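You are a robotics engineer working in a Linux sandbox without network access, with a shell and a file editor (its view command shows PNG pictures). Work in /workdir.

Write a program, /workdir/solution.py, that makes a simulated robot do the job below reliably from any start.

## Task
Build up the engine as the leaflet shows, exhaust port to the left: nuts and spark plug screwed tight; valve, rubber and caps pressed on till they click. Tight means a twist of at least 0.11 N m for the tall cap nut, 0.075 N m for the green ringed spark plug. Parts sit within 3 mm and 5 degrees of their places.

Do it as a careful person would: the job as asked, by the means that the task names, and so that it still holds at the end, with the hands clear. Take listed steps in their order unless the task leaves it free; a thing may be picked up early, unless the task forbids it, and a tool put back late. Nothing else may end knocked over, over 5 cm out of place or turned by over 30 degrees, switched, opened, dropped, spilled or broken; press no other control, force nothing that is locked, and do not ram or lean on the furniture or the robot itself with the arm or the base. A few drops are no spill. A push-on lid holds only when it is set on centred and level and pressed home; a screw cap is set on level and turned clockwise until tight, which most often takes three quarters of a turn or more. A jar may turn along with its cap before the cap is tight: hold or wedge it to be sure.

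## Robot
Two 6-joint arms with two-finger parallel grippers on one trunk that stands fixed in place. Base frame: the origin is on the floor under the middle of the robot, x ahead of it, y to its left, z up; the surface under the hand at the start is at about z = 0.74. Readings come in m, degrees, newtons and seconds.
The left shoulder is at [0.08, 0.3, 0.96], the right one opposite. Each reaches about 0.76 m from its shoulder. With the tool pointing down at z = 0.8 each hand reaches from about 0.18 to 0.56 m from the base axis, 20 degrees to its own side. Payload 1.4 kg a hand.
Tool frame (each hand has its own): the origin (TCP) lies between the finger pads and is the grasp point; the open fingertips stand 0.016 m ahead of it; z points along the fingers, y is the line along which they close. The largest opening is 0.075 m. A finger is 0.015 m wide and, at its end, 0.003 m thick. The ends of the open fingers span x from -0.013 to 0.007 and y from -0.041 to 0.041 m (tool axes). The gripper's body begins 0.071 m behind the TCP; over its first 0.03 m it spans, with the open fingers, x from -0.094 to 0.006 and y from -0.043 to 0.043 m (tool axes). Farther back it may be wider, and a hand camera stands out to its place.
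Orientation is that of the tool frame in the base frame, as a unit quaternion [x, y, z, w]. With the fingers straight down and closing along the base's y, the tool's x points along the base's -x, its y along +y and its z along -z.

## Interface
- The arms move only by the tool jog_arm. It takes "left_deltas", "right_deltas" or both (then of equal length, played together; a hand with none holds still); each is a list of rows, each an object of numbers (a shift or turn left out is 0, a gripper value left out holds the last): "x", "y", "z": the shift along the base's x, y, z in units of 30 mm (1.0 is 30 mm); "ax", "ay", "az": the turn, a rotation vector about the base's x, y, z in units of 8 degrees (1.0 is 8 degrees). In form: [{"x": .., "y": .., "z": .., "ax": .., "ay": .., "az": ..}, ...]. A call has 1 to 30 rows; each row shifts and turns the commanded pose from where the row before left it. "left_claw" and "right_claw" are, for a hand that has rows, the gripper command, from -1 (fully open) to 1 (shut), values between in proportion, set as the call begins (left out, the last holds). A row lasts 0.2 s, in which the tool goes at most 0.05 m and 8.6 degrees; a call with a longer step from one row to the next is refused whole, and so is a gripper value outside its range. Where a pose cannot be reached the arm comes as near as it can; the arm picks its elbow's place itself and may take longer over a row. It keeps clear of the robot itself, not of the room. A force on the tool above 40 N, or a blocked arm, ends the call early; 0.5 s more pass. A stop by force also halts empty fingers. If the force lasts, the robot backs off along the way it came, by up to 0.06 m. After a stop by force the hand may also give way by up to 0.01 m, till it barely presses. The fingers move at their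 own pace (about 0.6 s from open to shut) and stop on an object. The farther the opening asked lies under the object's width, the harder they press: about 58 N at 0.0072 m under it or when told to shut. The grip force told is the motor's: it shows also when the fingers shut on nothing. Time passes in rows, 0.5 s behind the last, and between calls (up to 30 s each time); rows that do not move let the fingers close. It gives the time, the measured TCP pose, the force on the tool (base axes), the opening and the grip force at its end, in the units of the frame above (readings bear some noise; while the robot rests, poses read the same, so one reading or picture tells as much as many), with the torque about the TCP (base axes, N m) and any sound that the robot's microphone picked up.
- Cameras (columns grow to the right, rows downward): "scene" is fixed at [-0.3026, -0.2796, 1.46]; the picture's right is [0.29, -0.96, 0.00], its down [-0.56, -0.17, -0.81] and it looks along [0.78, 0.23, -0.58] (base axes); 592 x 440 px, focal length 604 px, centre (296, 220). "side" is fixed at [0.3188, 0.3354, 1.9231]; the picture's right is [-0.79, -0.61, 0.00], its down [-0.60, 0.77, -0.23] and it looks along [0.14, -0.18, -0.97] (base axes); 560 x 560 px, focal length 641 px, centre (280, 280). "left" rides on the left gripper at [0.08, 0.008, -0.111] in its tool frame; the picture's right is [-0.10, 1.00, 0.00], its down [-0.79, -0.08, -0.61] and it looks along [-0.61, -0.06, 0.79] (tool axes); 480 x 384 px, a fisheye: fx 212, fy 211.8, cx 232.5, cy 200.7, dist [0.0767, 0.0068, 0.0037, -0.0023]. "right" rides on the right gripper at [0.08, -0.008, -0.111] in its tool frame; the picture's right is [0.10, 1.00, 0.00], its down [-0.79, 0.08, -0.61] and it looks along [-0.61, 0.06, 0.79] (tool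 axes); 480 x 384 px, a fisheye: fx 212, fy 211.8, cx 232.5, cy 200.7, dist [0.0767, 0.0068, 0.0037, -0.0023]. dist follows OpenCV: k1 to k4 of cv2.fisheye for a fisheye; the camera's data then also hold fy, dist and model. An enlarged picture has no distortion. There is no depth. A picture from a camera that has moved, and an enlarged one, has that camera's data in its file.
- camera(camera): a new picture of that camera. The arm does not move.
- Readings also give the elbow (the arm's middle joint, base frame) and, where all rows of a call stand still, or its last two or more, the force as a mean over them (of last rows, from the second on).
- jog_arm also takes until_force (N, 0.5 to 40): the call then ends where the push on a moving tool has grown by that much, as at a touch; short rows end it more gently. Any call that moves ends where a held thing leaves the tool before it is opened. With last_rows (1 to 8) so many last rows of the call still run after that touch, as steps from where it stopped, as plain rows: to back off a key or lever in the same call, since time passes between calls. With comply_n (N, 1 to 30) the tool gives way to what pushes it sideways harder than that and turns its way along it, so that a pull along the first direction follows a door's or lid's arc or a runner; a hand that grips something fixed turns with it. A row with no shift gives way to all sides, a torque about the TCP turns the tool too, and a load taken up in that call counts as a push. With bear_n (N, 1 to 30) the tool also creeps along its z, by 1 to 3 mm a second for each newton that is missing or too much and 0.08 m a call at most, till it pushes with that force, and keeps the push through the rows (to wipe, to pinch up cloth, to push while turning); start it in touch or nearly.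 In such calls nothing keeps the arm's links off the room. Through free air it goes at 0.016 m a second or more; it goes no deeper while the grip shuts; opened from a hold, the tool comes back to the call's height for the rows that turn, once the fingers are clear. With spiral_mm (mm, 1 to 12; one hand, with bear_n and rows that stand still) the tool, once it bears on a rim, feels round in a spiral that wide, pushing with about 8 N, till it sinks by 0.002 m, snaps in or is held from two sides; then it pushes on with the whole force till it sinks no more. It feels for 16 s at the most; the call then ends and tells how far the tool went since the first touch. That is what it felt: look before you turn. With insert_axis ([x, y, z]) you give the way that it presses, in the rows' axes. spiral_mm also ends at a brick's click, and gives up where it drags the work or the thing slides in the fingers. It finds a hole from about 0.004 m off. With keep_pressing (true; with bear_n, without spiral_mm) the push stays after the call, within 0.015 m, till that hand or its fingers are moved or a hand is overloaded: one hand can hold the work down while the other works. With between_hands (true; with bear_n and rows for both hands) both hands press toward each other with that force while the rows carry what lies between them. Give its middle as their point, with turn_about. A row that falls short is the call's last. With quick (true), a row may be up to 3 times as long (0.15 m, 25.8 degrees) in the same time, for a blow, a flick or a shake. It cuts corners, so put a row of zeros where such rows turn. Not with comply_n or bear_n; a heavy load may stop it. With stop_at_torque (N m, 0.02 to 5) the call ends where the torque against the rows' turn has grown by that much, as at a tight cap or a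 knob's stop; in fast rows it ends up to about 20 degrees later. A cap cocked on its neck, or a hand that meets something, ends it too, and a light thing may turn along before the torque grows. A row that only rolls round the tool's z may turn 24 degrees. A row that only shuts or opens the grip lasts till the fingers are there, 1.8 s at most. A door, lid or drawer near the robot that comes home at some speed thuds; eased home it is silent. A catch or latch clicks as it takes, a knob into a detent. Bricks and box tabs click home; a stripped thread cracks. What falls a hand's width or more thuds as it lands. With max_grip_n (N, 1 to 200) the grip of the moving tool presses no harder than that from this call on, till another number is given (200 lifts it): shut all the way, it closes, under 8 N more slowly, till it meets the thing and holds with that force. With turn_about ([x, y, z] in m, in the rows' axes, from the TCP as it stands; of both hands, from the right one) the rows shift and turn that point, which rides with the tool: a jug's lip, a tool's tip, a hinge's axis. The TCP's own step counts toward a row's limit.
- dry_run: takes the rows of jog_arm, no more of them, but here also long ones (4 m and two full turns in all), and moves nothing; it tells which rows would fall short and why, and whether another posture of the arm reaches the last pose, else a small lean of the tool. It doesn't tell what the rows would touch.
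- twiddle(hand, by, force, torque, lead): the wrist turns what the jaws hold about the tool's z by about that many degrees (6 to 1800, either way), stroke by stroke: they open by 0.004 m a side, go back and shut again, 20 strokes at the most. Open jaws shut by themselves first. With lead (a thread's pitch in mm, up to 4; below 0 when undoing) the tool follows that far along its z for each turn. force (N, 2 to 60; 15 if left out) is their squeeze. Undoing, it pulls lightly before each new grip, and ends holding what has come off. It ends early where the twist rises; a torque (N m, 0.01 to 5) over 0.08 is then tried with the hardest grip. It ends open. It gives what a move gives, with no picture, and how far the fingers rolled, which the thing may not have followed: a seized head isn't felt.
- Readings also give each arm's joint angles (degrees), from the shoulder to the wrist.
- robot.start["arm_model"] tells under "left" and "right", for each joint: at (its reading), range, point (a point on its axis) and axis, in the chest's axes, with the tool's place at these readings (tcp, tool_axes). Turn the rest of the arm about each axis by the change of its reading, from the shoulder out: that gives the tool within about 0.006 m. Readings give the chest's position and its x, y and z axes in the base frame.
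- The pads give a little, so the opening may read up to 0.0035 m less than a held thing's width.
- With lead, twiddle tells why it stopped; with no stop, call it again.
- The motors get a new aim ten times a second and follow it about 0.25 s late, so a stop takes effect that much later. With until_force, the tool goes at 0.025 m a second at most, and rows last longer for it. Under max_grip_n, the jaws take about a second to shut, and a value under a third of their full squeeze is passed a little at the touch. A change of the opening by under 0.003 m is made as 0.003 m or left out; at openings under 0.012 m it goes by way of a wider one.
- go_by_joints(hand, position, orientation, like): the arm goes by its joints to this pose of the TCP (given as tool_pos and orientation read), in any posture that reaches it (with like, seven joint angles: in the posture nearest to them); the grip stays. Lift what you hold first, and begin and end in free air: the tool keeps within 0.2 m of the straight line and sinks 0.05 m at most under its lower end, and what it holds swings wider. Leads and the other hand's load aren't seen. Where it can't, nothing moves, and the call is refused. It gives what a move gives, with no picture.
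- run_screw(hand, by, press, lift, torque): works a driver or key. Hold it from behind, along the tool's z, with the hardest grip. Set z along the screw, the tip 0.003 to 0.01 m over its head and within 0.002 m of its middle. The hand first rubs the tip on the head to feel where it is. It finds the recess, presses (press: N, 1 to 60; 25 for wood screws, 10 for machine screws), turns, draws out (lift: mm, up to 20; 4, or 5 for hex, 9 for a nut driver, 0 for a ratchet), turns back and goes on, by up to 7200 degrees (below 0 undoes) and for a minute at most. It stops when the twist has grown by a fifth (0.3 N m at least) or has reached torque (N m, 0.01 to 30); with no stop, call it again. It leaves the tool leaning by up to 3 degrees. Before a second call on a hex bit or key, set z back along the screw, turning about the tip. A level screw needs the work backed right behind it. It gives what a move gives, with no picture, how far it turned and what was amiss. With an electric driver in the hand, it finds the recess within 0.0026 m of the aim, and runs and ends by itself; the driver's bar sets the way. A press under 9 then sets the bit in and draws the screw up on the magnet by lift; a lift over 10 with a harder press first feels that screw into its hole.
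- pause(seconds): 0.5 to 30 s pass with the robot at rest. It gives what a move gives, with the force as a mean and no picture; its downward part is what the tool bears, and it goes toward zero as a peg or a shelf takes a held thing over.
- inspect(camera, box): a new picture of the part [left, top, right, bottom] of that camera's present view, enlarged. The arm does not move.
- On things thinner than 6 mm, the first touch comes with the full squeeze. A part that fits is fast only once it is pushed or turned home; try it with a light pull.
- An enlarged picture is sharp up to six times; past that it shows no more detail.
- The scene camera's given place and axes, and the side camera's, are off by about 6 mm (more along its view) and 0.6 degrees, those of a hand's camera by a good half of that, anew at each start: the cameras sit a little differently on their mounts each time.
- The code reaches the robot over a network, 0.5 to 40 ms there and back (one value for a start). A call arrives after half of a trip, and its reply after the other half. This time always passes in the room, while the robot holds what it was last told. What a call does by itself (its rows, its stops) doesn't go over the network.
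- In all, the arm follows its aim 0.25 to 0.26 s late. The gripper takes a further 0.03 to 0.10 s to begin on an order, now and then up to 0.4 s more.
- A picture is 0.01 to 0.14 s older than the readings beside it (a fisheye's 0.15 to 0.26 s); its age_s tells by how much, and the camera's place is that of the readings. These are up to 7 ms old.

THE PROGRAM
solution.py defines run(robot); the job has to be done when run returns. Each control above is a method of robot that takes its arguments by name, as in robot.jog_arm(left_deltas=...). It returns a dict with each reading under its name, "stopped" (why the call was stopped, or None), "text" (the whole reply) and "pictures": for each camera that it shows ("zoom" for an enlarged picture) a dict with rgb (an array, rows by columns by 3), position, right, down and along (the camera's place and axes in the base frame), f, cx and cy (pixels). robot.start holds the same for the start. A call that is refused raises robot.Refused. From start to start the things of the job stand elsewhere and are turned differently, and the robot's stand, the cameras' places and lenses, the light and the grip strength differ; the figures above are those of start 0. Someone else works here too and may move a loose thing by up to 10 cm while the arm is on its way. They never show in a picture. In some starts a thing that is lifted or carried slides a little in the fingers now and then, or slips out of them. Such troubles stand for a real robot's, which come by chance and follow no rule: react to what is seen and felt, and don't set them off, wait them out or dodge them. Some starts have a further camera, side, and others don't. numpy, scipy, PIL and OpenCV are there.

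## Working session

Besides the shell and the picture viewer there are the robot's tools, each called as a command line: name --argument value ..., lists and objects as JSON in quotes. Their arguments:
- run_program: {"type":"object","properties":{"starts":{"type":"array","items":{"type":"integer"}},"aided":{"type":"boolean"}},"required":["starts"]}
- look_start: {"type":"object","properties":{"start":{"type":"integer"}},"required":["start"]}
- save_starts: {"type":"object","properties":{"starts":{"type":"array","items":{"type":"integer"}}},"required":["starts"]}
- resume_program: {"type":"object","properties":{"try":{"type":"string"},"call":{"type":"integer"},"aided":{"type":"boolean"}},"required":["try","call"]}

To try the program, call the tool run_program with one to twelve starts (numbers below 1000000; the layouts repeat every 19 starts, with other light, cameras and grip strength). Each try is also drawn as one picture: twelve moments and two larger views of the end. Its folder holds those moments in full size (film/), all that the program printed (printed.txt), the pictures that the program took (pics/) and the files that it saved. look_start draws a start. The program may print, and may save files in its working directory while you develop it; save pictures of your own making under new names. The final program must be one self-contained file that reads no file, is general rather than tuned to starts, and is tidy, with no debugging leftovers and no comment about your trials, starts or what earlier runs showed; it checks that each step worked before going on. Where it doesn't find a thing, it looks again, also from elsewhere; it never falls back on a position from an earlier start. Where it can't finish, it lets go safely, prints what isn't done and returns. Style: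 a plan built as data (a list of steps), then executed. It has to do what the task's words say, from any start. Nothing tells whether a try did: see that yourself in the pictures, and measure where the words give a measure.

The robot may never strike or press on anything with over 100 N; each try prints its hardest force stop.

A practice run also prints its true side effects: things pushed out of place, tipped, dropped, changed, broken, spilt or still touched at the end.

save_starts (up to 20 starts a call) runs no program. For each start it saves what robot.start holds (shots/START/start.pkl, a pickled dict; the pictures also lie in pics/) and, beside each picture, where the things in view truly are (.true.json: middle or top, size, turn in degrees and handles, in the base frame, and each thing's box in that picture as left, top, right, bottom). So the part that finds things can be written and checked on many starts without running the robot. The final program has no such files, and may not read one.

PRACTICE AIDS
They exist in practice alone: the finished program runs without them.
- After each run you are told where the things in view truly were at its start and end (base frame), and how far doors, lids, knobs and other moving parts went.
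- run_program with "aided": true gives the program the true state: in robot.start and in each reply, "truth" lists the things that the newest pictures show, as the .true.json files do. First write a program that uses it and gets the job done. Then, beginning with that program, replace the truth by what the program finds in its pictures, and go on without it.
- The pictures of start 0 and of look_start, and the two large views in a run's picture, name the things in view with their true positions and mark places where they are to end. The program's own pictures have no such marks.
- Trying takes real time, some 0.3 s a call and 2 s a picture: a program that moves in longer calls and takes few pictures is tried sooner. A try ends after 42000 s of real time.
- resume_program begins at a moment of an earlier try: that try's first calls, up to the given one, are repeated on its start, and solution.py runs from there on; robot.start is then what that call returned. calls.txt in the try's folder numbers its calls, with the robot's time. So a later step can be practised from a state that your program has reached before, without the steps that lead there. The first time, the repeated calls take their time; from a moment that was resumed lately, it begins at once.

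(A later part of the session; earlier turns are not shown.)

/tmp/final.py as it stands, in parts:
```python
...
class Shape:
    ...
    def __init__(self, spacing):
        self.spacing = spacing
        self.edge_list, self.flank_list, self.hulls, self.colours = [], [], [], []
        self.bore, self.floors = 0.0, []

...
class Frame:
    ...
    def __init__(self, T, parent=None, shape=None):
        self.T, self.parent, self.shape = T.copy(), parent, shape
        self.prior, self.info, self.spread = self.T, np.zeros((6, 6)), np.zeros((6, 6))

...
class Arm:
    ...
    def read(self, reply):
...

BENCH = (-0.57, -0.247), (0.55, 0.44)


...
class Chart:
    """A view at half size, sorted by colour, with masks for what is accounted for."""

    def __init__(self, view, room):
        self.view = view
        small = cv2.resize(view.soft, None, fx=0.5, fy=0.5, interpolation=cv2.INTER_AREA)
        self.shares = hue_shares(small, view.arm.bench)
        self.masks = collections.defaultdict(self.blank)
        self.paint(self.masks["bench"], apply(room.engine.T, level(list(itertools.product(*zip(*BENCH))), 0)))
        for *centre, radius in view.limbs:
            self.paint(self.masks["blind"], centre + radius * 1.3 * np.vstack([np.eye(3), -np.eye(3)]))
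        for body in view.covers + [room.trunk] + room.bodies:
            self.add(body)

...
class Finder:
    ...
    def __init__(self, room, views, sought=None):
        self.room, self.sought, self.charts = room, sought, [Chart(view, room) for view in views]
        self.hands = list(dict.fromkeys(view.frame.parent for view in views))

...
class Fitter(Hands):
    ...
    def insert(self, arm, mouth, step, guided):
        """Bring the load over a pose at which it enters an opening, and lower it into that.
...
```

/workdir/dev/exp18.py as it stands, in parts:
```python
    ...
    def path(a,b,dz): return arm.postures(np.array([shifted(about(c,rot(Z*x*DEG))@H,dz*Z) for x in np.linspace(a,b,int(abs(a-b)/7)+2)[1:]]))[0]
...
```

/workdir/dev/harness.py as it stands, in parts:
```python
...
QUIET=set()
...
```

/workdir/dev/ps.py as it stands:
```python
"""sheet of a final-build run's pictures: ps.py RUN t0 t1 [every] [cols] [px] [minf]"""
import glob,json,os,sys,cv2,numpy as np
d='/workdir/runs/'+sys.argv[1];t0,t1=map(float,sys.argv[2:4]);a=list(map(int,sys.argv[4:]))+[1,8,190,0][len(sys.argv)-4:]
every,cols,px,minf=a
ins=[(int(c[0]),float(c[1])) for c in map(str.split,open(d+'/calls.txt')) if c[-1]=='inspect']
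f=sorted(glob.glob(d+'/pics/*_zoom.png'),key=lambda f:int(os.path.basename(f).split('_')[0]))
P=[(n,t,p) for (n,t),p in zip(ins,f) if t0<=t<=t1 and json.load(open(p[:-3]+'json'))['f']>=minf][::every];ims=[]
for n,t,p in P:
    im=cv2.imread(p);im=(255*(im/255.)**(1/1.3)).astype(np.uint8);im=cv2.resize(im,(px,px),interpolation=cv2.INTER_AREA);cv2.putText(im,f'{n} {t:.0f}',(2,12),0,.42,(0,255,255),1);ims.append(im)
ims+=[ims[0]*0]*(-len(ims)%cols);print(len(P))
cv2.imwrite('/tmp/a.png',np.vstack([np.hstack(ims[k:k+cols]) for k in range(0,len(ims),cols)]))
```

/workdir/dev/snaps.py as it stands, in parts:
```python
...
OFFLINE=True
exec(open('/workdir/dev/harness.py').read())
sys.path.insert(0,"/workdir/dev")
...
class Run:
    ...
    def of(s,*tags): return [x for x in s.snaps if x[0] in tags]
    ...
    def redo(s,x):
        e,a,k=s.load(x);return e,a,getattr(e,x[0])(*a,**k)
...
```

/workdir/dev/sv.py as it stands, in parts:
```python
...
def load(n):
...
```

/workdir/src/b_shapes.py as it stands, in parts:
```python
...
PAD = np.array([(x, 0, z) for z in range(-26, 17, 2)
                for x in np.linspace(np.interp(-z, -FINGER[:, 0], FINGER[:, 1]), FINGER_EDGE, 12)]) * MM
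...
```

View /tmp/a.png

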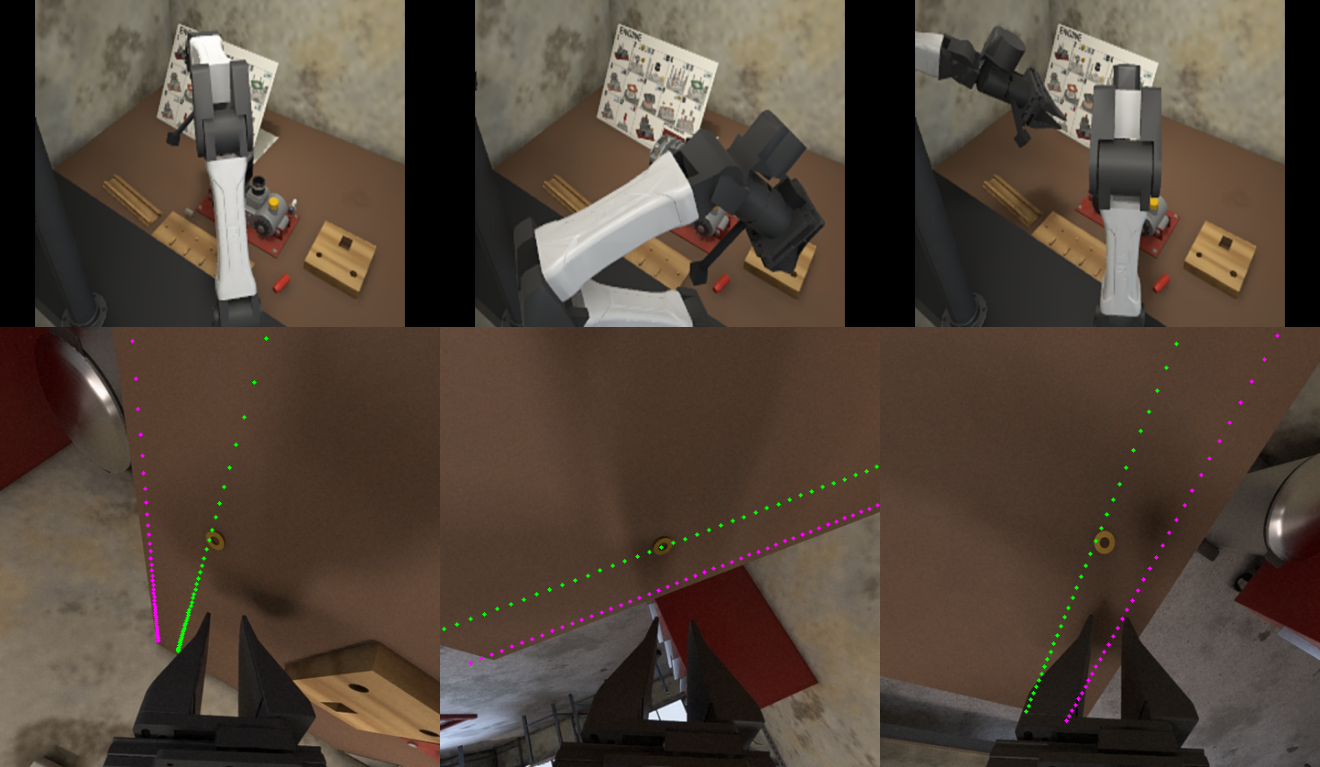

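```bash
cd /workdir/runs; python3 - <<'E'
import glob,json,os,cv2,numpy as np
eng={133:(.495,-.057,-135),135:(.54,-.14,-90),153:(.39,-.09,-90),158:(.495,-.128,-135),143:(.49,.01,-90),138:(.53,-.092,-135)};ims=[]
for s,(x0,y0,a) in eng.items():
    u=np.array([np.cos(np.radians(a)),np.sin(np.radians(a)),0]);v=np.array([-u[1],u[0],0]);o=np.array([x0,y0,.74])
    def px(j,W):
        w=W-j['position'];z=w@j['along'];return (j['cx']+j['f']*(w@j['right'])/z,j['cy']+j['f']*(w@j['down'])/z,z)
    f=sorted(glob.glob(f'087_start{s}/pics/*_zoom.json'),key=lambda f:int(os.path.basename(f).split('_')[0]))[:110];c=[]
    for p in f:
        j=json.load(open(p));q=px(j,o+.6*u-0.02*v)
        if q[2]>.1: c.append((np.hypot(q[0]-240,q[1]-200)+200*q[2],p))
    p=min(c)[1];j=json.load(open(p));im=cv2.imread(p[:-4]+'png')
    for x,col in ((0.55,(0,255,0)),(0.595,(255,0,255))):
        for y in np.arange(-0.25,0.4,0.015):
            q=px(j,o+x*u+y*v)
            if q[2]>.03: cv2.circle(im,(int(q[0]),int(q[1])),3,col,-1)
    im=cv2.resize(im,(230,230),interpolation=cv2.INTER_AREA);cv2.putText(im,str(s),(2,14),0,.5,(0,255,255),1);ims.append(im)
cv2.imwrite('/tmp/a.png',np.hstack(ims))
E
```

```text
(no output)
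```

View /tmp/a.png

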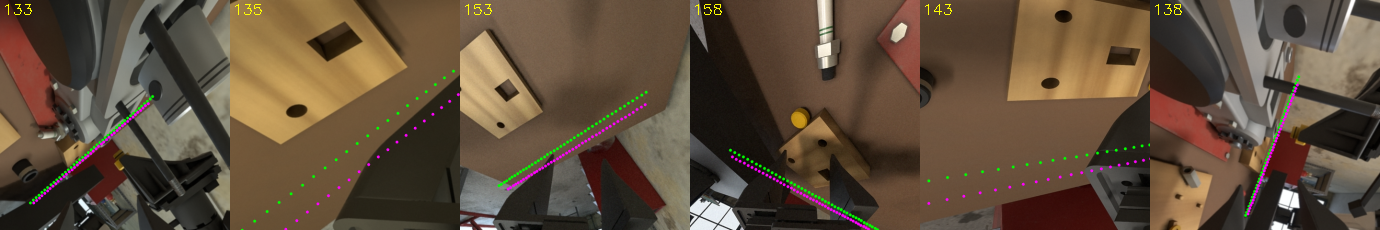

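```bash
cd /workdir; cat > /tmp/e3.py <<'E'
import sys;sys.path.insert(0,'/workdir/dev');from sub import *
sub('src/f_start.py','''BENCH = (-0.57, -0.247), (0.55, 0.44)
''','''# Corners, in the engine's frame, of the part of the bench that is worked on, and of all that a thing may roll to.
BENCH = (-0.57, -0.247), (0.55, 0.44)
WHOLE_BENCH = (-0.57, -0.247), (0.595, 0.44)
''')
sub('src/gr_finder.py','''    def __init__(self, view, room):''','''    def __init__(self, view, room, area):''')
sub('src/gr_finder.py','''itertools.product(*zip(*BENCH))''','''itertools.product(*zip(*area))''')
sub('src/gr_finder.py','''        self.room, self.sought, self.charts = room, sought, [Chart(view, room) for view in views]
''','''        self.room, self.sought = room, sought
        self.charts = [Chart(view, room, BENCH if sought is None else WHOLE_BENCH) for view in views]
''')
E
python3 /tmp/e3.py; grep -n "Chart(" src/*.py | cut -c1-120; cd dev; cat > /tmp/h3.py <<'E'
exec(open('/workdir/dev/snaps.py').read())
QUIET.update(['cand','port'])
R=Run('086_start126')
for x in R.of('look_at')[:3]:
    try: R.redo(x)
    except StopIteration as t: print('stop',t)
E
python3 /tmp/h3.py 2>&1 | tail -4 | cut -c1-140; grep "look at" ../runs/086_start126/log.txt | head -3 | cut -c1-140; python3 final.py /tmp/final.py; sed -n '/^def find_mount/,/^BENCH/p;/^class Eyes/,/^# ----.*the parts/p' /tmp/final.py | cut -c1-125
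```

```text
src/gr_finder.py:92:        self.charts = [Chart(view, room, BENCH if sought is None else WHOLE_BENCH) for view in views
128 look at oil cap (array([ 0.7 ,  2.13,  0.19, -0.15,  0.19,  3.32]), 1.22)
190 look at valve (array([1.41, 2.66, 0.29, 0.56, 0.31, 0.04]), 1.18)
268 look at rubber (array([ 0.67, -1.54,  0.46, -0.49, -0.09,  0.02]), 1.15)
128 look at oil cap (array([ 0.7 ,  2.13,  0.19, -0.15,  0.19,  3.32]), 1.22)
190 look at valve (array([1.41, 2.66, 0.29, 0.56, 0.31, 0.04]), 1.18)
268 look at rubber (array([ 0.67, -1.54,  0.46, -0.49, -0.09,  0.02]), 1.15)
unused in start {'_spin'}
3793 lines; over 120: 0 over 130: 0 max 120
def find_mount(arm):
    """Find how the camera sits on the hand from the look of the fingers."""
    camera, pairs, results = Frame(arm.mount).doubt(4 * MM, 0.3 * DEG), [], []
    for opening in (0.07, 0.03):
        arm.jaws(opening, rows=3)
        view = arm.picture(apply(arm.hand.T, [0, 0, -0.015]), 0.075)
        view.frame, view.covers = camera, [Body("palm", PALM, np.eye(4), halo=3 * MM)]
        pairs += [(view, Body("finger", finger.shape, finger.T)) for finger in arm.fingers]
    for offset in itertools.product((-9, -3, 3, 9), (-5, 5), (-6, 6)):
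        camera.T = nudge(arm.mount, np.r_[offset, 0, 0, 0] * MM)
        fit(pairs, [camera], reach=7 * MM)
        results.append((min(match for match, _ in fit(pairs, [camera])), camera.T))
    match, T = max(results, key=lambda result: result[0])
    if match > 0.55:
        arm.mount = T
    return match > 0.55


# Corners, in the engine's frame, of the part of the bench that is worked on, and of all that a thing may roll to.
BENCH = (-0.57, -0.247), (0.55, 0.44)
class Eyes:
    """What the two hand cameras find out about the arms and the engine."""

    def __init__(self, robot):
        self.robot, self.room = robot, Room()
        self.arms = [Arm(robot, side, self.room) for side in ("left", "right")]
        self.arms[0].other, self.arms[1].other = self.arms[::-1]
        self.engine, self.sightings = None, []

    def place(self, x, y, z=0.0):
        """A point given in mm in the engine's frame."""
        return apply(self.engine.T, np.array([x, y, z]) * MM)

    def set_engine(self, engine):
        """Stand the engine level on the bench; the bench's walls go with it."""
        engine.T = pose((*engine.T[:2, 3], TABLE), rot(Z * heading(engine.T[:3, 0])))
        self.engine = self.room.engine = engine
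        right, back = engine.T[:3, 0], engine.T[:3, 1]
        self.room.walls = np.array([np.r_[right, -right @ apply(engine.T, (*BENCH[0], 0))],
                                    np.r_[-back, back @ apply(engine.T, (*BENCH[1], 0))]])

    def wide_views(self):
        for arm in self.arms:
            yield arm.picture(np.array([0.48, 0.3 * arm.linkage.foot[1], TABLE]), 0.24)
        for name, picture in self.robot.start["pictures"].items():
            if name not in ("left", "right"):
                twice = {key: 2 * picture[key] for key in ("f", "cx", "cy")}
                twice["rgb"] = cv2.resize(picture["rgb"], None, fx=2, fy=2, interpolation=cv2.INTER_CUBIC)
                axes = rot(rotvec(np.c_[picture["right"], picture["down"], picture["along"]]))
                yield View(twice, Frame(pose(picture["position"], axes)))
        for swivel in (25, 0, 50, -20):
            for arm in self.arms:
                yaw = -math.copysign(swivel * DEG, arm.linkage.foot[1])
                spot = arm.linkage.foot * [1, 1, 0] + 0.28 * compass(yaw) + 1.06 * Z
                arm.travel(arm.postures(pose(spot, stance(yaw, 20 * DEG)))[0], rest=3)
                yield arm.picture(spot * [1, 1, 0] + 0.15 * compass(yaw) + TABLE * Z, 0.24)
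                arm.park()

    def find_engine(self):
        best = None, 0.0
        for count, view in enumerate(self.wide_views()):
            best = max(best, spot_engine(view), key=lambda found: found[1])
            if best[1] > 0.8 or (best[1] > 0.7 and count > 2):
                return best[0]
        if best[1] < 0.5:
            raise Trouble("the engine is not to be seen")
        return best[0]

    def covers(self, arm):
        """What may hide things from an arm's camera."""
        return [body for body in self.room.bodies if body.name != "unknown"] + arm.other.cover()

    def sight(self, arm, rough=False):
        """Take a picture of the engine and learn from it where the hand is. Tells whether that worked."""
        view = arm.picture(self.place(45, 0, 80), 0.15)
        arm.hand.doubt(0.03 if rough else 0.004, 0.08 if rough else 0.02)
        match = lock(view, self.engine, arm.hand, self.covers(arm), *((8, 24) if rough else (0, 8)))
        if match < 0.7:
            arm.read(arm.reply)
            return False
        self.sightings.append((arm.linkage, arm.q, arm.slack, inv(self.engine.T) @ arm.hand.T, arm.hand.spread / 8))
        return True

    def study(self, arm, views=7):
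        """Look at the engine from postures that tell most about the arm's errors."""
        target, done = self.place(45, 0, 70), 0
        for _ in range(2 * views):
            postures = arm.viewpoints(target, (0.27, 0.36), (35, 90))[0]
            postures = postures[thinned(len(postures), 150)]
            doubts = []
            for q in postures:
                influence = arm.linkage.influence(q, np.zeros(6))[1] * np.array([1, 1, 1, 0.15, 0.15, 0.15])[:, None]
                doubts.append(math.log(np.trace(influence @ arm.linkage.spread @ influence.T))
                              - (0.35 if done else 3) * norm((q - arm.q) * JOINT_COST))
            for q in postures[np.argsort(doubts)[::-1]]:
                high_enough = done > 1 or arm.linkage.true(q)[2][2, 3] > 1.01
                if norm(q - arm.q) > 0.3 and high_enough and arm.free(q[None]) > 0.025:
                    arm.travel(q, rest=3)
                    break
            if self.sight(arm, rough=done < 3):
                done += 1
                calibrate(self.sightings, self.engine, True)
                self.set_engine(self.engine)
                arm.read(arm.reply)
            if done == views:
                return
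        if done < 4:
            raise Trouble(f"the {arm.side} camera does not make out the engine")

    def raise_hands(self):
        """Lift the hands, and learn how the cameras sit on them."""
        for arm in self.arms:
            arm.glide(pose(arm.hand.T[:3, 3] * [1, 1, 0] + [-0.01, 0, TABLE + 0.268], stance(0.0, 8 * DEG)), step=0.03)
            if not find_mount(arm):
                arm.glide(shifted(arm.hand.T, [-0.04, 0, 0.02]), step=0.03)
                find_mount(arm)
            arm.jaws(0.06)

    def get_bearings(self):
        """Find the engine, and learn from it the errors of the arms."""
        self.sightings = []
        self.set_engine(self.find_engine())
        self.room.bodies = [self.engine, Body("unknown", unknown_shape(), np.eye(4), self.engine)]
        for arm in self.arms:
            arm.other.park()
            self.study(arm)


# ---------------------------------------------------------------- the parts, and how they may be held
```

```bash
cd /workdir/dev; python3 final.py; cd ..; rm -rf bak/src_088; cp -r src bak/src_088; cp solution.py bak/solution_088.py; python3 -B -c "
import importlib.util as u;s=u.spec_from_file_location('s','solution.py');m=u.module_from_spec(s);s.loader.exec_module(m);print(len(m.PLAN),m.PAD.shape)"; rm -rf runs/087_start*/pics
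```

```text
unused in start {'_spin'}
3793 lines; over 120: 0 over 130: 0 max 120
23 (264, 3)
```

run_program --starts '[144,145,147,148,150,152,156,157,159,172,174,179]' --aided false

```text
start 144: the program ran to its end; ended at 1153 s after 972 calls; force stops 0; side effects: none; picture: runs/088_start144/film.png
truly, at the start (base frame, m): base gasket middle [0.545, 0.182, 0.755], turned -135.0 degrees; copper head gasket middle [0.631, 0.266, 0.755], turned -135.0 degrees; finned barrel middle [0.638, 0.054, 0.777], turned 82.0 degrees; cylinder head middle [0.807, 0.23, 0.756], turned -84.0 degrees; hollow dowel middle [0.443, 0.21, 0.748], turned -46.0 degrees; hollow dowel middle [0.26, -0.03, 0.756], turned -85.0 degrees; thick washer middle [0.412, 0.118, 0.756], turned -135.0 degrees; thick washer middle [0.377, 0.083, 0.756], turned -135.0 degrees; thick washer middle [0.342, 0.047, 0.756], turned -135.0 degrees; thick washer middle [0.306, 0.012, 0.756], turned -135.0 degrees; tall cap nut middle [0.461, 0.061, 0.754], turned 119.0 degrees; tall cap nut middle [0.354, 0.139, 0.747], turned -13.0 degrees; tall cap nut middle [0.374, -0.022, 0.754], turned -112.0 degrees; tall cap nut middle [0.23, -0.099, 0.747], turned 80.0 degrees; green ringed spark plug middle [0.29, -0.294, 0.791], turned -121.0 degrees; plug cap middle [0.276, -0.196, 0.75], turned -126.0 degrees
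truly, at the end (base frame, m): base gasket middle [0.494, -0.057, 0.833], turned -135.0 degrees; copper head gasket middle [0.494, -0.056, 0.898], turned -135.0 degrees; finned barrel middle [0.503, -0.049, 0.86], turned -135.0 degrees; cylinder head middle [0.854, 0.227, 0.756], turned -52.0 degrees; hollow dowel middle [0.495, -0.016, 0.835], turned -30.0 degrees; hollow dowel middle [0.495, -0.098, 0.835], turned -98.0 degrees; thick washer middle [0.412, 0.118, 0.756], turned -135.0 degrees; thick washer middle [0.377, 0.083, 0.756], turned -135.0 degrees; thick washer middle [0.342, 0.047, 0.756], turned -135.0 degrees; thick washer middle [0.306, 0.012, 0.756], turned -135.0 degrees; tall cap nut middle [0.461, 0.061, 0.754], turned 119.0 degrees; tall cap nut middle [0.354, 0.139, 0.747], turned -13.0 degrees; tall cap nut middle [0.374, -0.022, 0.754], turned -112.0 degrees; tall cap nut middle [0.23, -0.099, 0.747], turned 80.0 degrees; green ringed spark plug middle [0.29, -0.294, 0.791], turned -121.0 degrees; plug cap middle [0.276, -0.196, 0.75], turned -126.0 degrees
head: the fingers have missed the head
head: the fingers have missed the head
head: the fingers have missed the head
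head: the fingers have missed the head
head: the fingers have missed the head
head: no hand can get at the head
head: no hand can get at the head
head: no hand can get at the head
Not done: head, washer, washer, washer, washer, nut, nut, nut, nut, plug, plug cap.

start 145: the program ran to its end; ended at 3745 s after 2392 calls; force stops 0; side effects: none; picture: runs/088_start145/film.png
truly, at the start (base frame, m): base gasket middle [0.228, 0.459, 0.755], turned -92.0 degrees; copper head gasket middle [0.232, 0.579, 0.755], turned -92.0 degrees; finned barrel middle [0.387, 0.444, 0.777], turned -144.0 degrees; cylinder head middle [0.406, 0.645, 0.756], turned -53.0 degrees; hollow dowel middle [0.526, 0.463, 0.748], turned -106.0 degrees; hollow dowel middle [0.301, 0.166, 0.748], turned -42.0 degrees; thick washer middle [0.208, 0.325, 0.756], turned -90.0 degrees; thick washer middle [0.208, 0.275, 0.756], turned -90.0 degrees; thick washer middle [0.208, 0.225, 0.756], turned -90.0 degrees; thick washer middle [0.208, 0.175, 0.756], turned -90.0 degrees; tall cap nut middle [0.309, 0.323, 0.75], turned 44.0 degrees; tall cap nut middle [0.301, 0.264, 0.747], turned -36.0 degrees; tall cap nut middle [0.25, 0.225, 0.761], turned -90.0 degrees; tall cap nut middle [0.195, 0.059, 0.747], turned -110.0 degrees; green ringed spark plug middle [0.619, 0.011, 0.75], turned 100.0 degrees; plug cap middle [0.234, 0.003, 0.75], turned 139.0 degrees
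truly, at the end (base frame, m): base gasket middle [0.39, 0.26, 0.833], turned -90.0 degrees; copper head gasket middle [0.39, 0.26, 0.898], turned -89.0 degrees; finned barrel middle [0.39, 0.27, 0.86], turned -90.0 degrees; cylinder head middle [0.39, 0.26, 0.915], turned -90.0 degrees; hollow dowel middle [0.419, 0.231, 0.835], turned -56.0 degrees; thick washer middle [0.361, 0.29, 0.912], turned 14.0 degrees; thick washer middle [0.419, 0.289, 0.912], turned 6.0 degrees; thick washer middle [0.361, 0.231, 0.912], turned 164.0 degrees; thick washer middle [0.419, 0.231, 0.912], turned 10.0 degrees; tall cap nut middle [0.361, 0.231, 0.926], turned 71.0 degrees; tall cap nut middle [0.361, 0.289, 0.926], turned 53.0 degrees; tall cap nut middle [0.419, 0.231, 0.926], turned -135.0 degrees; tall cap nut middle [0.419, 0.289, 0.926], turned 124.0 degrees; green ringed spark plug middle [0.39, 0.26, 0.934], turned -108.0 degrees; plug cap middle [0.39, 0.26, 0.962], turned 118.0 degrees; reed valve middle [0.39, 0.174, 0.824], turned 90.0 degrees
washer: the washer does not go on
nut: the nut does not go on
nut: the nut is the wrong way round in the fingers
The engine is built up.

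start 147: the program ran to its end; ended at 3528 s after 2213 calls; force stops 0; side effects: none; picture: runs/088_start147/film.png
truly, at the start (base frame, m): base gasket middle [0.521, 0.106, 0.755], turned -141.0 degrees; copper head gasket middle [0.615, 0.182, 0.755], turned -141.0 degrees; finned barrel middle [0.652, 0.009, 0.777], turned -103.0 degrees; cylinder head middle [0.77, 0.098, 0.756], turned 45.0 degrees; hollow dowel middle [0.677, 0.29, 0.748], turned -165.0 degrees; hollow dowel middle [0.547, -0.214, 0.748], turned 101.0 degrees; thick washer middle [0.382, 0.042, 0.756], turned -138.0 degrees; thick washer middle [0.345, 0.008, 0.756], turned -138.0 degrees; thick washer middle [0.308, -0.025, 0.756], turned -138.0 degrees; thick washer middle [0.27, -0.059, 0.756], turned -138.0 degrees; tall cap nut middle [0.583, -0.11, 0.753], turned -104.0 degrees; tall cap nut middle [0.416, -0.053, 0.746], turned -73.0 degrees; tall cap nut middle [0.39, -0.111, 0.75], turned 50.0 degrees; tall cap nut middle [0.314, -0.115, 0.754], turned 26.0 degrees; green ringed spark plug middle [0.395, -0.451, 0.749], turned -180.0 degrees; plug cap middle [0.465, -0.337, 0.75], turned -145.0 degrees
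truly, at the end (base frame, m): base gasket middle [0.495, -0.127, 0.833], turned -135.0 degrees; copper head gasket middle [0.496, -0.127, 0.898], turned -135.0 degrees; finned barrel middle [0.503, -0.12, 0.86], turned -135.0 degrees; cylinder head middle [0.495, -0.128, 0.915], turned 45.0 degrees; hollow dowel middle [0.495, -0.086, 0.835], turned 139.0 degrees; thick washer middle [0.536, -0.127, 0.912], turned -46.0 degrees; thick washer middle [0.495, -0.087, 0.912], turned -28.0 degrees; thick washer middle [0.495, -0.168, 0.912], turned 159.0 degrees; thick washer middle [0.454, -0.127, 0.912], turned 135.0 degrees; tall cap nut middle [0.536, -0.127, 0.926], turned 71.0 degrees; tall cap nut middle [0.495, -0.086, 0.926], turned -149.0 degrees; tall cap nut middle [0.495, -0.168, 0.926], turned 102.0 degrees; tall cap nut middle [0.454, -0.127, 0.926], turned 50.0 degrees; green ringed spark plug middle [0.495, -0.128, 0.934], turned -136.0 degrees; plug cap middle [0.495, -0.128, 0.962], turned 135.0 degrees; reed valve middle [0.434, -0.188, 0.824], turned 46.0 degrees
rubber: the right arm was stopped: out of reach
The engine is built up.

start 148: the program ran to its end; ended at 3886 s after 2368 calls; force stops 0; side effects: none; picture: runs/088_start148/film.png
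truly, at the start (base frame, m): base gasket middle [0.488, 0.161, 0.755], turned -136.0 degrees; copper head gasket middle [0.574, 0.244, 0.755], turned -136.0 degrees; finned barrel middle [0.596, 0.02, 0.777], turned 38.0 degrees; cylinder head middle [0.733, 0.165, 0.756], turned -20.0 degrees; hollow dowel middle [0.533, 0.07, 0.748], turned 50.0 degrees; hollow dowel middle [0.395, 0.058, 0.756], turned -108.0 degrees; thick washer middle [0.377, 0.083, 0.756], turned -135.0 degrees; thick washer middle [0.342, 0.047, 0.756], turned -135.0 degrees; thick washer middle [0.306, 0.012, 0.756], turned -135.0 degrees; thick washer middle [0.271, -0.023, 0.756], turned -135.0 degrees; tall cap nut middle [0.479, 0.054, 0.747], turned 40.0 degrees; tall cap nut middle [0.398, -0.002, 0.754], turned 63.0 degrees; tall cap nut middle [0.336, -0.018, 0.761], turned -135.0 degrees; tall cap nut middle [0.186, -0.09, 0.747], turned -40.0 degrees; green ringed spark plug middle [0.319, -0.358, 0.75], turned 125.0 degrees; plug cap middle [0.466, -0.219, 0.75], turned -110.0 degrees
truly, at the end (base frame, m): base gasket middle [0.459, -0.092, 0.833], turned -134.0 degrees; copper head gasket middle [0.459, -0.091, 0.898], turned -135.0 degrees; finned barrel middle [0.467, -0.084, 0.86], turned -135.0 degrees; cylinder head middle [0.459, -0.092, 0.915], turned -136.0 degrees; hollow dowel middle [0.459, -0.051, 0.835], turned 53.0 degrees; hollow dowel middle [0.46, -0.133, 0.835], turned -84.0 degrees; thick washer middle [0.501, -0.091, 0.912], turned -57.0 degrees; thick washer middle [0.419, -0.091, 0.912], turned -49.0 degrees; thick washer middle [0.46, -0.133, 0.912], turned 162.0 degrees; thick washer middle [0.459, -0.051, 0.912], turned 162.0 degrees; tall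 cap nut middle [0.419, -0.092, 0.926], turned 51.0 degrees; tall cap nut middle [0.46, -0.133, 0.926], turned 107.0 degrees; tall cap nut middle [0.46, -0.051, 0.926], turned -146.0 degrees; tall cap nut middle [0.501, -0.092, 0.926], turned 129.0 degrees; green ringed spark plug middle [0.459, -0.092, 0.934], turned -136.0 degrees; plug cap middle [0.459, -0.092, 0.962], turned -101.0 degrees
plug: the plug is not where it was
The engine is built up.

start 150: the program ran to its end; ended at 3779 s after 2252 calls; force stops 0; side effects: none; picture: runs/088_start150/film.png
truly, at the start (base frame, m): base gasket middle [0.564, 0.176, 0.755], turned -132.0 degrees; copper head gasket middle [0.644, 0.265, 0.755], turned -132.0 degrees; finned barrel middle [0.657, 0.091, 0.777], turned -158.0 degrees; cylinder head middle [0.774, 0.239, 0.756], turned -49.0 degrees; hollow dowel middle [0.401, -0.021, 0.748], turned -176.0 degrees; hollow dowel middle [0.527, 0.095, 0.748], turned -114.0 degrees; thick washer middle [0.412, 0.118, 0.756], turned -135.0 degrees; thick washer middle [0.377, 0.083, 0.756], turned -135.0 degrees; thick washer middle [0.342, 0.047, 0.756], turned -135.0 degrees; thick washer middle [0.306, 0.012, 0.756], turned -135.0 degrees; tall cap nut middle [0.477, 0.206, 0.747], turned -99.0 degrees; tall cap nut middle [0.348, 0.102, 0.751], turned 20.0 degrees; tall cap nut middle [0.312, 0.087, 0.747], turned 65.0 degrees; tall cap nut middle [0.372, -0.077, 0.752], turned 137.0 degrees; green ringed spark plug middle [0.467, -0.225, 0.749], turned -10.0 degrees; plug cap middle [0.204, -0.087, 0.75], turned -151.0 degrees
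truly, at the end (base frame, m): base gasket middle [0.495, -0.056, 0.833], turned -135.0 degrees; copper head gasket middle [0.495, -0.057, 0.898], turned -135.0 degrees; finned barrel middle [0.503, -0.049, 0.86], turned -135.0 degrees; cylinder head middle [0.495, -0.056, 0.915], turned -135.0 degrees; hollow dowel middle [0.495, -0.097, 0.835], turned -98.0 degrees; hollow dowel middle [0.495, -0.015, 0.835], turned -122.0 degrees; thick washer middle [0.536, -0.056, 0.912], turned -82.0 degrees; thick washer middle [0.454, -0.056, 0.912], turned -72.0 degrees; thick washer middle [0.495, -0.097, 0.912], turned -72.0 degrees; thick washer middle [0.495, -0.015, 0.912], turned -60.0 degrees; tall cap nut middle [0.536, -0.057, 0.926], turned 85.0 degrees; tall cap nut middle [0.495, -0.016, 0.926], turned 79.0 degrees; tall cap nut middle [0.454, -0.057, 0.926], turned 60.0 degrees; tall cap nut middle [0.495, -0.098, 0.926], turned -174.0 degrees; green ringed spark plug middle [0.495, -0.056, 0.934], turned -137.0 degrees; plug cap middle [0.495, -0.056, 0.962], turned -176.0 degrees
The engine is built up.

start 152: the program ran to its end; ended at 3445 s after 2099 calls; force stops 0; side effects: none; picture: runs/088_start152/film.png
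truly, at the start (base frame, m): base gasket middle [0.546, 0.226, 0.755], turned -135.0 degrees; copper head gasket middle [0.631, 0.312, 0.755], turned -135.0 degrees; finned barrel middle [0.677, 0.128, 0.777], turned -108.0 degrees; cylinder head middle [0.797, 0.244, 0.756], turned -70.0 degrees; hollow dowel middle [0.549, 0.329, 0.748], turned 131.0 degrees; hollow dowel middle [0.577, -0.137, 0.748], turned -74.0 degrees; thick washer middle [0.412, 0.118, 0.756], turned -135.0 degrees; thick washer middle [0.377, 0.083, 0.756], turned -135.0 degrees; thick washer middle [0.342, 0.047, 0.756], turned -135.0 degrees; thick washer middle [0.306, 0.012, 0.756], turned -135.0 degrees; tall cap nut middle [0.446, 0.052, 0.754], turned 167.0 degrees; tall cap nut middle [0.337, 0.097, 0.747], turned -22.0 degrees; tall cap nut middle [0.412, 0.011, 0.754], turned 81.0 degrees; tall cap nut middle [0.253, -0.034, 0.752], turned -47.0 degrees; green ringed spark plug middle [0.323, -0.139, 0.757], turned -135.0 degrees; plug cap middle [0.477, -0.206, 0.75], turned 31.0 degrees
truly, at the end (base frame, m): base gasket middle [0.495, -0.056, 0.833], turned -136.0 degrees; copper head gasket middle [0.495, -0.056, 0.898], turned -135.0 degrees; finned barrel middle [0.503, -0.049, 0.86], turned -135.0 degrees; cylinder head middle [0.495, -0.056, 0.915], turned -135.0 degrees; hollow dowel middle [0.495, -0.015, 0.835], turned 76.0 degrees; hollow dowel middle [0.495, -0.097, 0.835], turned -84.0 degrees; thick washer middle [0.535, -0.057, 0.912], turned -80.0 degrees; thick washer middle [0.453, -0.057, 0.912], turned -62.0 degrees; thick washer middle [0.495, -0.098, 0.912], turned -67.0 degrees; thick washer middle [0.495, -0.015, 0.912], turned 154.0 degrees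; tall cap nut middle [0.495, -0.016, 0.926], turned 26.0 degrees; tall cap nut middle [0.454, -0.057, 0.926], turned 133.0 degrees; tall cap nut middle [0.495, -0.098, 0.926], turned 118.0 degrees; tall cap nut middle [0.536, -0.057, 0.926], turned -168.0 degrees; green ringed spark plug middle [0.495, -0.056, 0.934], turned -134.0 degrees; plug cap middle [0.495, -0.056, 0.962], turned -172.0 degrees
The engine is built up.

start 156: the program ran to its end; ended at 3601 s after 2263 calls; force stops 0; side effects: none; picture: runs/088_start156/film.png
truly, at the start (base frame, m): base gasket middle [0.569, 0.177, 0.755], turned -125.0 degrees; copper head gasket middle [0.637, 0.275, 0.755], turned -125.0 degrees; finned barrel middle [0.659, -0.001, 0.777], turned -9.0 degrees; cylinder head middle [0.751, 0.141, 0.756], turned -94.0 degrees; hollow dowel middle [0.561, 0.042, 0.748], turned -7.0 degrees; hollow dowel middle [0.341, 0.056, 0.748], turned 175.0 degrees; thick washer middle [0.448, 0.083, 0.756], turned -135.0 degrees; thick washer middle [0.412, 0.047, 0.756], turned -135.0 degrees; thick washer middle [0.377, 0.012, 0.756], turned -135.0 degrees; thick washer middle [0.342, -0.023, 0.756], turned -135.0 degrees; tall cap nut middle [0.433, 0.14, 0.747], turned 21.0 degrees; tall cap nut middle [0.442, 0.018, 0.761], turned -135.0 degrees; tall cap nut middle [0.421, -0.037, 0.754], turned -42.0 degrees; tall cap nut middle [0.373, -0.082, 0.754], turned -158.0 degrees; green ringed spark plug middle [0.326, -0.17, 0.75], turned 35.0 degrees; plug cap middle [0.509, -0.366, 0.75], turned -61.0 degrees
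truly, at the end (base frame, m): base gasket middle [0.531, -0.092, 0.833], turned -136.0 degrees; copper head gasket middle [0.53, -0.092, 0.898], turned -135.0 degrees; finned barrel middle [0.538, -0.084, 0.86], turned -135.0 degrees; cylinder head middle [0.531, -0.092, 0.915], turned -135.0 degrees; hollow dowel middle [0.531, -0.133, 0.835], turned 28.0 degrees; hollow dowel middle [0.531, -0.051, 0.835], turned -170.0 degrees; thick washer middle [0.572, -0.092, 0.912], turned -75.0 degrees; thick washer middle [0.489, -0.092, 0.912], turned -31.0 degrees; thick washer middle [0.531, -0.133, 0.912], turned -69.0 degrees; thick washer middle [0.53, -0.051, 0.912], turned -53.0 degrees; tall cap nut middle [0.571, -0.092, 0.926], turned 135.0 degrees; tall cap nut middle [0.489, -0.092, 0.926], turned -153.0 degrees; tall cap nut middle [0.53, -0.133, 0.926], turned 75.0 degrees; tall cap nut middle [0.53, -0.051, 0.926], turned 145.0 degrees; green ringed spark plug middle [0.531, -0.092, 0.934], turned 148.0 degrees; plug cap middle [0.531, -0.092, 0.962], turned -171.0 degrees
The engine is built up.

start 157: the program ran to its end; ended at 1002 s after 688 calls; force stops 0; side effects: none; picture: runs/088_start157/film.png
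truly, at the start (base frame, m): base gasket middle [0.587, 0.174, 0.755], turned -144.0 degrees; copper head gasket middle [0.684, 0.245, 0.755], turned -144.0 degrees; finned barrel middle [0.633, -0.012, 0.777], turned -121.0 degrees; cylinder head middle [0.759, 0.124, 0.756], turned 81.0 degrees; hollow dowel middle [0.257, -0.061, 0.748], turned -103.0 degrees; hollow dowel middle [0.55, -0.25, 0.748], turned 63.0 degrees; thick washer middle [0.448, 0.083, 0.756], turned -135.0 degrees; thick washer middle [0.412, 0.047, 0.756], turned -135.0 degrees; thick washer middle [0.377, 0.012, 0.756], turned -135.0 degrees; thick washer middle [0.342, -0.023, 0.756], turned -135.0 degrees; tall cap nut middle [0.513, 0.073, 0.754], turned 154.0 degrees; tall cap nut middle [0.483, -0.014, 0.747], turned -33.0 degrees; tall cap nut middle [0.329, 0.041, 0.747], turned -77.0 degrees; tall cap nut middle [0.384, -0.076, 0.754], turned -83.0 degrees; green ringed spark plug middle [0.502, -0.309, 0.75], turned -168.0 degrees; plug cap middle [0.213, -0.22, 0.75], turned -144.0 degrees
truly, at the end (base frame, m): base gasket middle [0.529, -0.092, 0.833], turned -135.0 degrees; copper head gasket middle [0.684, 0.245, 0.755], turned -144.0 degrees; finned barrel middle [0.642, 0.025, 0.777], turned -120.0 degrees; cylinder head middle [0.759, 0.124, 0.756], turned 81.0 degrees; hollow dowel middle [0.53, -0.051, 0.835], turned -47.0 degrees; hollow dowel middle [0.53, -0.133, 0.835], turned 41.0 degrees; thick washer middle [0.448, 0.083, 0.756], turned -135.0 degrees; thick washer middle [0.412, 0.047, 0.756], turned -135.0 degrees; thick washer middle [0.377, 0.012, 0.756], turned -135.0 degrees; thick washer middle [0.342, -0.023, 0.756], turned -135.0 degrees; tall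 cap nut middle [0.513, 0.073, 0.754], turned 154.0 degrees; tall cap nut middle [0.483, -0.014, 0.747], turned -33.0 degrees; tall cap nut middle [0.329, 0.041, 0.747], turned -77.0 degrees; tall cap nut middle [0.384, -0.076, 0.754], turned -83.0 degrees; green ringed spark plug middle [0.502, -0.309, 0.75], turned -168.0 degrees; plug cap middle [0.213, -0.22, 0.75], turned -144.0 degrees
valve: the right arm was stopped: stopped in row 7 (right hand): the held thing left the tool; the commanded pose is now the measured one
barrel: the right arm was stopped: stopped in row 5 (right hand): the held thing left the tool; the commanded pose is now the measured one
barrel: the barrel is not where it was
barrel: the barrel is not where it was
barrel: the barrel is not where it was
barrel: the barrel is not where it was
barrel: the barrel is not where it was
barrel: the barrel is not where it was
barrel: the barrel is not where it was
Not done: barrel, head gasket, head, washer, washer, washer, washer, nut, nut, nut, nut, plug, plug cap.

start 159: the program ran to its end; ended at 3807 s after 2267 calls; force stops 0; side effects: none; picture: runs/088_start159/film.png
truly, at the start (base frame, m): base gasket middle [0.51, 0.216, 0.755], turned -130.0 degrees; copper head gasket middle [0.587, 0.308, 0.755], turned -130.0 degrees; finned barrel middle [0.619, 0.046, 0.777], turned -25.0 degrees; cylinder head middle [0.718, 0.178, 0.756], turned -17.0 degrees; hollow dowel middle [0.503, 0.104, 0.756], turned -8.0 degrees; hollow dowel middle [0.462, 0.028, 0.748], turned -111.0 degrees; thick washer middle [0.412, 0.118, 0.756], turned -135.0 degrees; thick washer middle [0.377, 0.083, 0.756], turned -135.0 degrees; thick washer middle [0.342, 0.047, 0.756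], turned -135.0 degrees; thick washer middle [0.306, 0.012, 0.756], turned -135.0 degrees; tall cap nut middle [0.554, 0.142, 0.747], turned 17.0 degrees; tall cap nut middle [0.361, 0.144, 0.747], turned 163.0 degrees; tall cap nut middle [0.382, -0.013, 0.754], turned 96.0 degrees; tall cap nut middle [0.344, -0.076, 0.747], turned 162.0 degrees; green ringed spark plug middle [0.629, -0.266, 0.75], turned -47.0 degrees; plug cap middle [0.246, -0.113, 0.75], turned -67.0 degrees
truly, at the end (base frame, m): base gasket middle [0.495, -0.057, 0.833], turned -134.0 degrees; copper head gasket middle [0.494, -0.056, 0.898], turned -135.0 degrees; finned barrel middle [0.502, -0.049, 0.86], turned -135.0 degrees; cylinder head middle [0.495, -0.057, 0.915], turned -136.0 degrees; hollow dowel middle [0.495, -0.016, 0.835], turned -11.0 degrees; hollow dowel middle [0.495, -0.098, 0.835], turned -42.0 degrees; thick washer middle [0.536, -0.056, 0.912], turned -70.0 degrees; thick washer middle [0.454, -0.057, 0.912], turned -62.0 degrees; thick washer middle [0.495, -0.098, 0.912], turned -62.0 degrees; thick washer middle [0.495, -0.015, 0.912], turned 149.0 degrees; tall cap nut middle [0.454, -0.057, 0.926], turned 82.0 degrees; tall cap nut middle [0.536, -0.057, 0.926], turned 84.0 degrees; tall cap nut middle [0.495, -0.098, 0.926], turned 117.0 degrees; tall cap nut middle [0.495, -0.016, 0.926], turned 150.0 degrees; green ringed spark plug middle [0.495, -0.057, 0.934], turned -135.0 degrees; plug cap middle [0.495, -0.057, 0.962], turned -145.0 degrees
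The engine is built up.

start 172: the program ran to its end; ended at 3962 s after 2410 calls; force stops 0; side effects: none; picture: runs/088_start172/film.png
truly, at the start (base frame, m): base gasket middle [0.28, 0.121, 0.755], turned -85.0 degrees; copper head gasket middle [0.269, 0.241, 0.755], turned -85.0 degrees; finned barrel middle [0.415, 0.088, 0.777], turned -66.0 degrees; cylinder head middle [0.431, 0.293, 0.756], turned -84.0 degrees; hollow dowel middle [0.527, -0.141, 0.748], turned -106.0 degrees; hollow dowel middle [0.515, -0.236, 0.748], turned 165.0 degrees; thick washer middle [0.2, -0.032, 0.756], turned -92.0 degrees; thick washer middle [0.199, -0.082, 0.756], turned -92.0 degrees; thick washer middle [0.197, -0.132, 0.756], turned -92.0 degrees; thick washer middle [0.196, -0.182, 0.756], turned -92.0 degrees; tall cap nut middle [0.31, 0.04, 0.747], turned -117.0 degrees; tall cap nut middle [0.268, -0.111, 0.754], turned 87.0 degrees; tall cap nut middle [0.33, -0.179, 0.753], turned 160.0 degrees; tall cap nut middle [0.238, -0.184, 0.761], turned -92.0 degrees; green ringed spark plug middle [0.359, -0.291, 0.751], turned -48.0 degrees; plug cap middle [0.526, -0.278, 0.75], turned -17.0 degrees
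truly, at the end (base frame, m): base gasket middle [0.39, -0.09, 0.833], turned 90.0 degrees; copper head gasket middle [0.389, -0.091, 0.898], turned 90.0 degrees; finned barrel middle [0.39, -0.079, 0.86], turned -90.0 degrees; cylinder head middle [0.39, -0.09, 0.915], turned -90.0 degrees; hollow dowel middle [0.419, -0.119, 0.835], turned -117.0 degrees; hollow dowel middle [0.361, -0.061, 0.835], turned -150.0 degrees; thick washer middle [0.361, -0.061, 0.912], turned -123.0 degrees; thick washer middle [0.42, -0.119, 0.912], turned -5.0 degrees; thick washer middle [0.419, -0.061, 0.912], turned 13.0 degrees; thick washer middle [0.361, -0.12, 0.912], turned 53.0 degrees; tall cap nut middle [0.361, -0.119, 0.926], turned 142.0 degrees; tall cap nut middle [0.419, -0.119, 0.926], turned 61.0 degrees; tall cap nut middle [0.419, -0.061, 0.926], turned 128.0 degrees; tall cap nut middle [0.361, -0.061, 0.926], turned -29.0 degrees; green ringed spark plug middle [0.39, -0.09, 0.934], turned -75.0 degrees; plug cap middle [0.39, -0.09, 0.962], turned -175.0 degrees
washer: the fingers have missed the washer
nut: the nut is the wrong way round in the fingers
The engine is built up.

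start 174: the program ran to its end; ended at 3943 s after 2485 calls; force stops 0; side effects: none; picture: runs/088_start174/film.png
truly, at the start (base frame, m): base gasket middle [0.545, 0.183, 0.755], turned -135.0 degrees; copper head gasket middle [0.629, 0.268, 0.755], turned -135.0 degrees; finned barrel middle [0.611, 0.067, 0.777], turned 57.0 degrees; cylinder head middle [0.796, 0.238, 0.756], turned 16.0 degrees; hollow dowel middle [0.53, 0.286, 0.748], turned -59.0 degrees; hollow dowel middle [0.425, -0.334, 0.748], turned -166.0 degrees; thick washer middle [0.412, 0.118, 0.756], turned -135.0 degrees; thick washer middle [0.377, 0.083, 0.756], turned -135.0 degrees; thick washer middle [0.342, 0.047, 0.756], turned -135.0 degrees; thick washer middle [0.306, 0.012, 0.756], turned -135.0 degrees; tall cap nut middle [0.476, 0.084, 0.754], turned 12.0 degrees; tall cap nut middle [0.377, 0.161, 0.747], turned -179.0 degrees; tall cap nut middle [0.371, 0.018, 0.761], turned -135.0 degrees; tall cap nut middle [0.294, 0.071, 0.747], turned 97.0 degrees; green ringed spark plug middle [0.469, -0.172, 0.756], turned -149.0 degrees; plug cap middle [0.373, -0.232, 0.75], turned 113.0 degrees
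truly, at the end (base frame, m): base gasket middle [0.496, -0.057, 0.833], turned -135.0 degrees; copper head gasket middle [0.495, -0.056, 0.898], turned -135.0 degrees; finned barrel middle [0.503, -0.049, 0.86], turned -135.0 degrees; cylinder head middle [0.495, -0.056, 0.915], turned 46.0 degrees; hollow dowel middle [0.495, -0.016, 0.835], turned -93.0 degrees; hollow dowel middle [0.495, -0.098, 0.835], turned -166.0 degrees; thick washer middle [0.535, -0.057, 0.912], turned -67.0 degrees; thick washer middle [0.454, -0.057, 0.912], turned -119.0 degrees; thick washer middle [0.495, -0.098, 0.912], turned -61.0 degrees; thick washer middle [0.495, -0.015, 0.912], turned 160.0 degrees; tall cap nut middle [0.495, -0.016, 0.926], turned 77.0 degrees; tall cap nut middle [0.536, -0.057, 0.926], turned 83.0 degrees; tall cap nut middle [0.495, -0.098, 0.926], turned -150.0 degrees; tall cap nut middle [0.454, -0.057, 0.926], turned 55.0 degrees; green ringed spark plug middle [0.495, -0.056, 0.934], turned -135.0 degrees; plug cap middle [0.495, -0.056, 0.962], turned 171.0 degrees
washer: the washer does not go on
washer: the washer does not go on
The engine is built up.

start 179: the program ran to its end; ended at 3827 s after 2468 calls; force stops 0; side effects: none; picture: runs/088_start179/film.png
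truly, at the start (base frame, m): base gasket middle [0.35, 0.105, 0.755], turned -90.0 degrees; copper head gasket middle [0.35, 0.225, 0.755], turned -90.0 degrees; finned barrel middle [0.497, 0.145, 0.777], turned -171.0 degrees; cylinder head middle [0.499, 0.273, 0.756], turned 177.0 degrees; hollow dowel middle [0.404, 0.351, 0.748], turned -37.0 degrees; hollow dowel middle [0.309, -0.278, 0.748], turned -175.0 degrees; thick washer middle [0.308, -0.025, 0.756], turned -90.0 degrees; thick washer middle [0.308, -0.075, 0.756], turned -90.0 degrees; thick washer middle [0.308, -0.125, 0.756], turned -90.0 degrees; thick washer middle [0.308, -0.175, 0.756], turned -90.0 degrees; tall cap nut middle [0.375, 0.021, 0.754], turned 75.0 degrees; tall cap nut middle [0.383, -0.041, 0.754], turned 119.0 degrees; tall cap nut middle [0.399, -0.147, 0.746], turned 152.0 degrees; tall cap nut middle [0.277, -0.209, 0.746], turned -179.0 degrees; green ringed spark plug middle [0.396, -0.234, 0.749], turned 178.0 degrees; plug cap middle [0.372, -0.317, 0.75], turned -109.0 degrees
truly, at the end (base frame, m): base gasket middle [0.489, -0.09, 0.833], turned -90.0 degrees; copper head gasket middle [0.49, -0.09, 0.898], turned -90.0 degrees; finned barrel middle [0.49, -0.079, 0.86], turned -90.0 degrees; cylinder head middle [0.49, -0.091, 0.915], turned -90.0 degrees; hollow dowel middle [0.461, -0.061, 0.835], turned -109.0 degrees; hollow dowel middle [0.519, -0.119, 0.835], turned -41.0 degrees; thick washer middle [0.519, -0.06, 0.912], turned -69.0 degrees; thick washer middle [0.461, -0.061, 0.912], turned -35.0 degrees; thick washer middle [0.519, -0.119, 0.912], turned -87.0 degrees; thick washer middle [0.46, -0.119, 0.912], turned -58.0 degrees; tall cap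 nut middle [0.461, -0.061, 0.926], turned 52.0 degrees; tall cap nut middle [0.519, -0.119, 0.926], turned 108.0 degrees; tall cap nut middle [0.519, -0.061, 0.926], turned -175.0 degrees; tall cap nut middle [0.461, -0.119, 0.926], turned 55.0 degrees; green ringed spark plug middle [0.49, -0.091, 0.934], turned -16.0 degrees; plug cap middle [0.49, -0.091, 0.962], turned -150.0 degrees
washer: the fingers have missed the washer
nut: the right arm was stopped: stopped in row 20 (right hand): the held thing left the tool; the commanded pose is now the measured one
The engine is built up.
```

```bash
cd /workdir
cd runs/088_start157; python3 - <<'E'
c=[l.split() for l in open('calls.txt')]
print(len(c),[(x[0],x[1]) for x in c[480::20]])
E
python3 /workdir/dev/ps.py 088_start157 590 790 1 10 135 0
```

```text
688 [('481', '620.3'), ('501', '649.5'), ('521', '670.2'), ('541', '695.2'), ('561', '719.0'), ('581', '737.0'), ('601', '750.2'), ('621', '813.3'), ('641', '837.5'), ('661', '925.0'), ('681', '978.5')]
82
```

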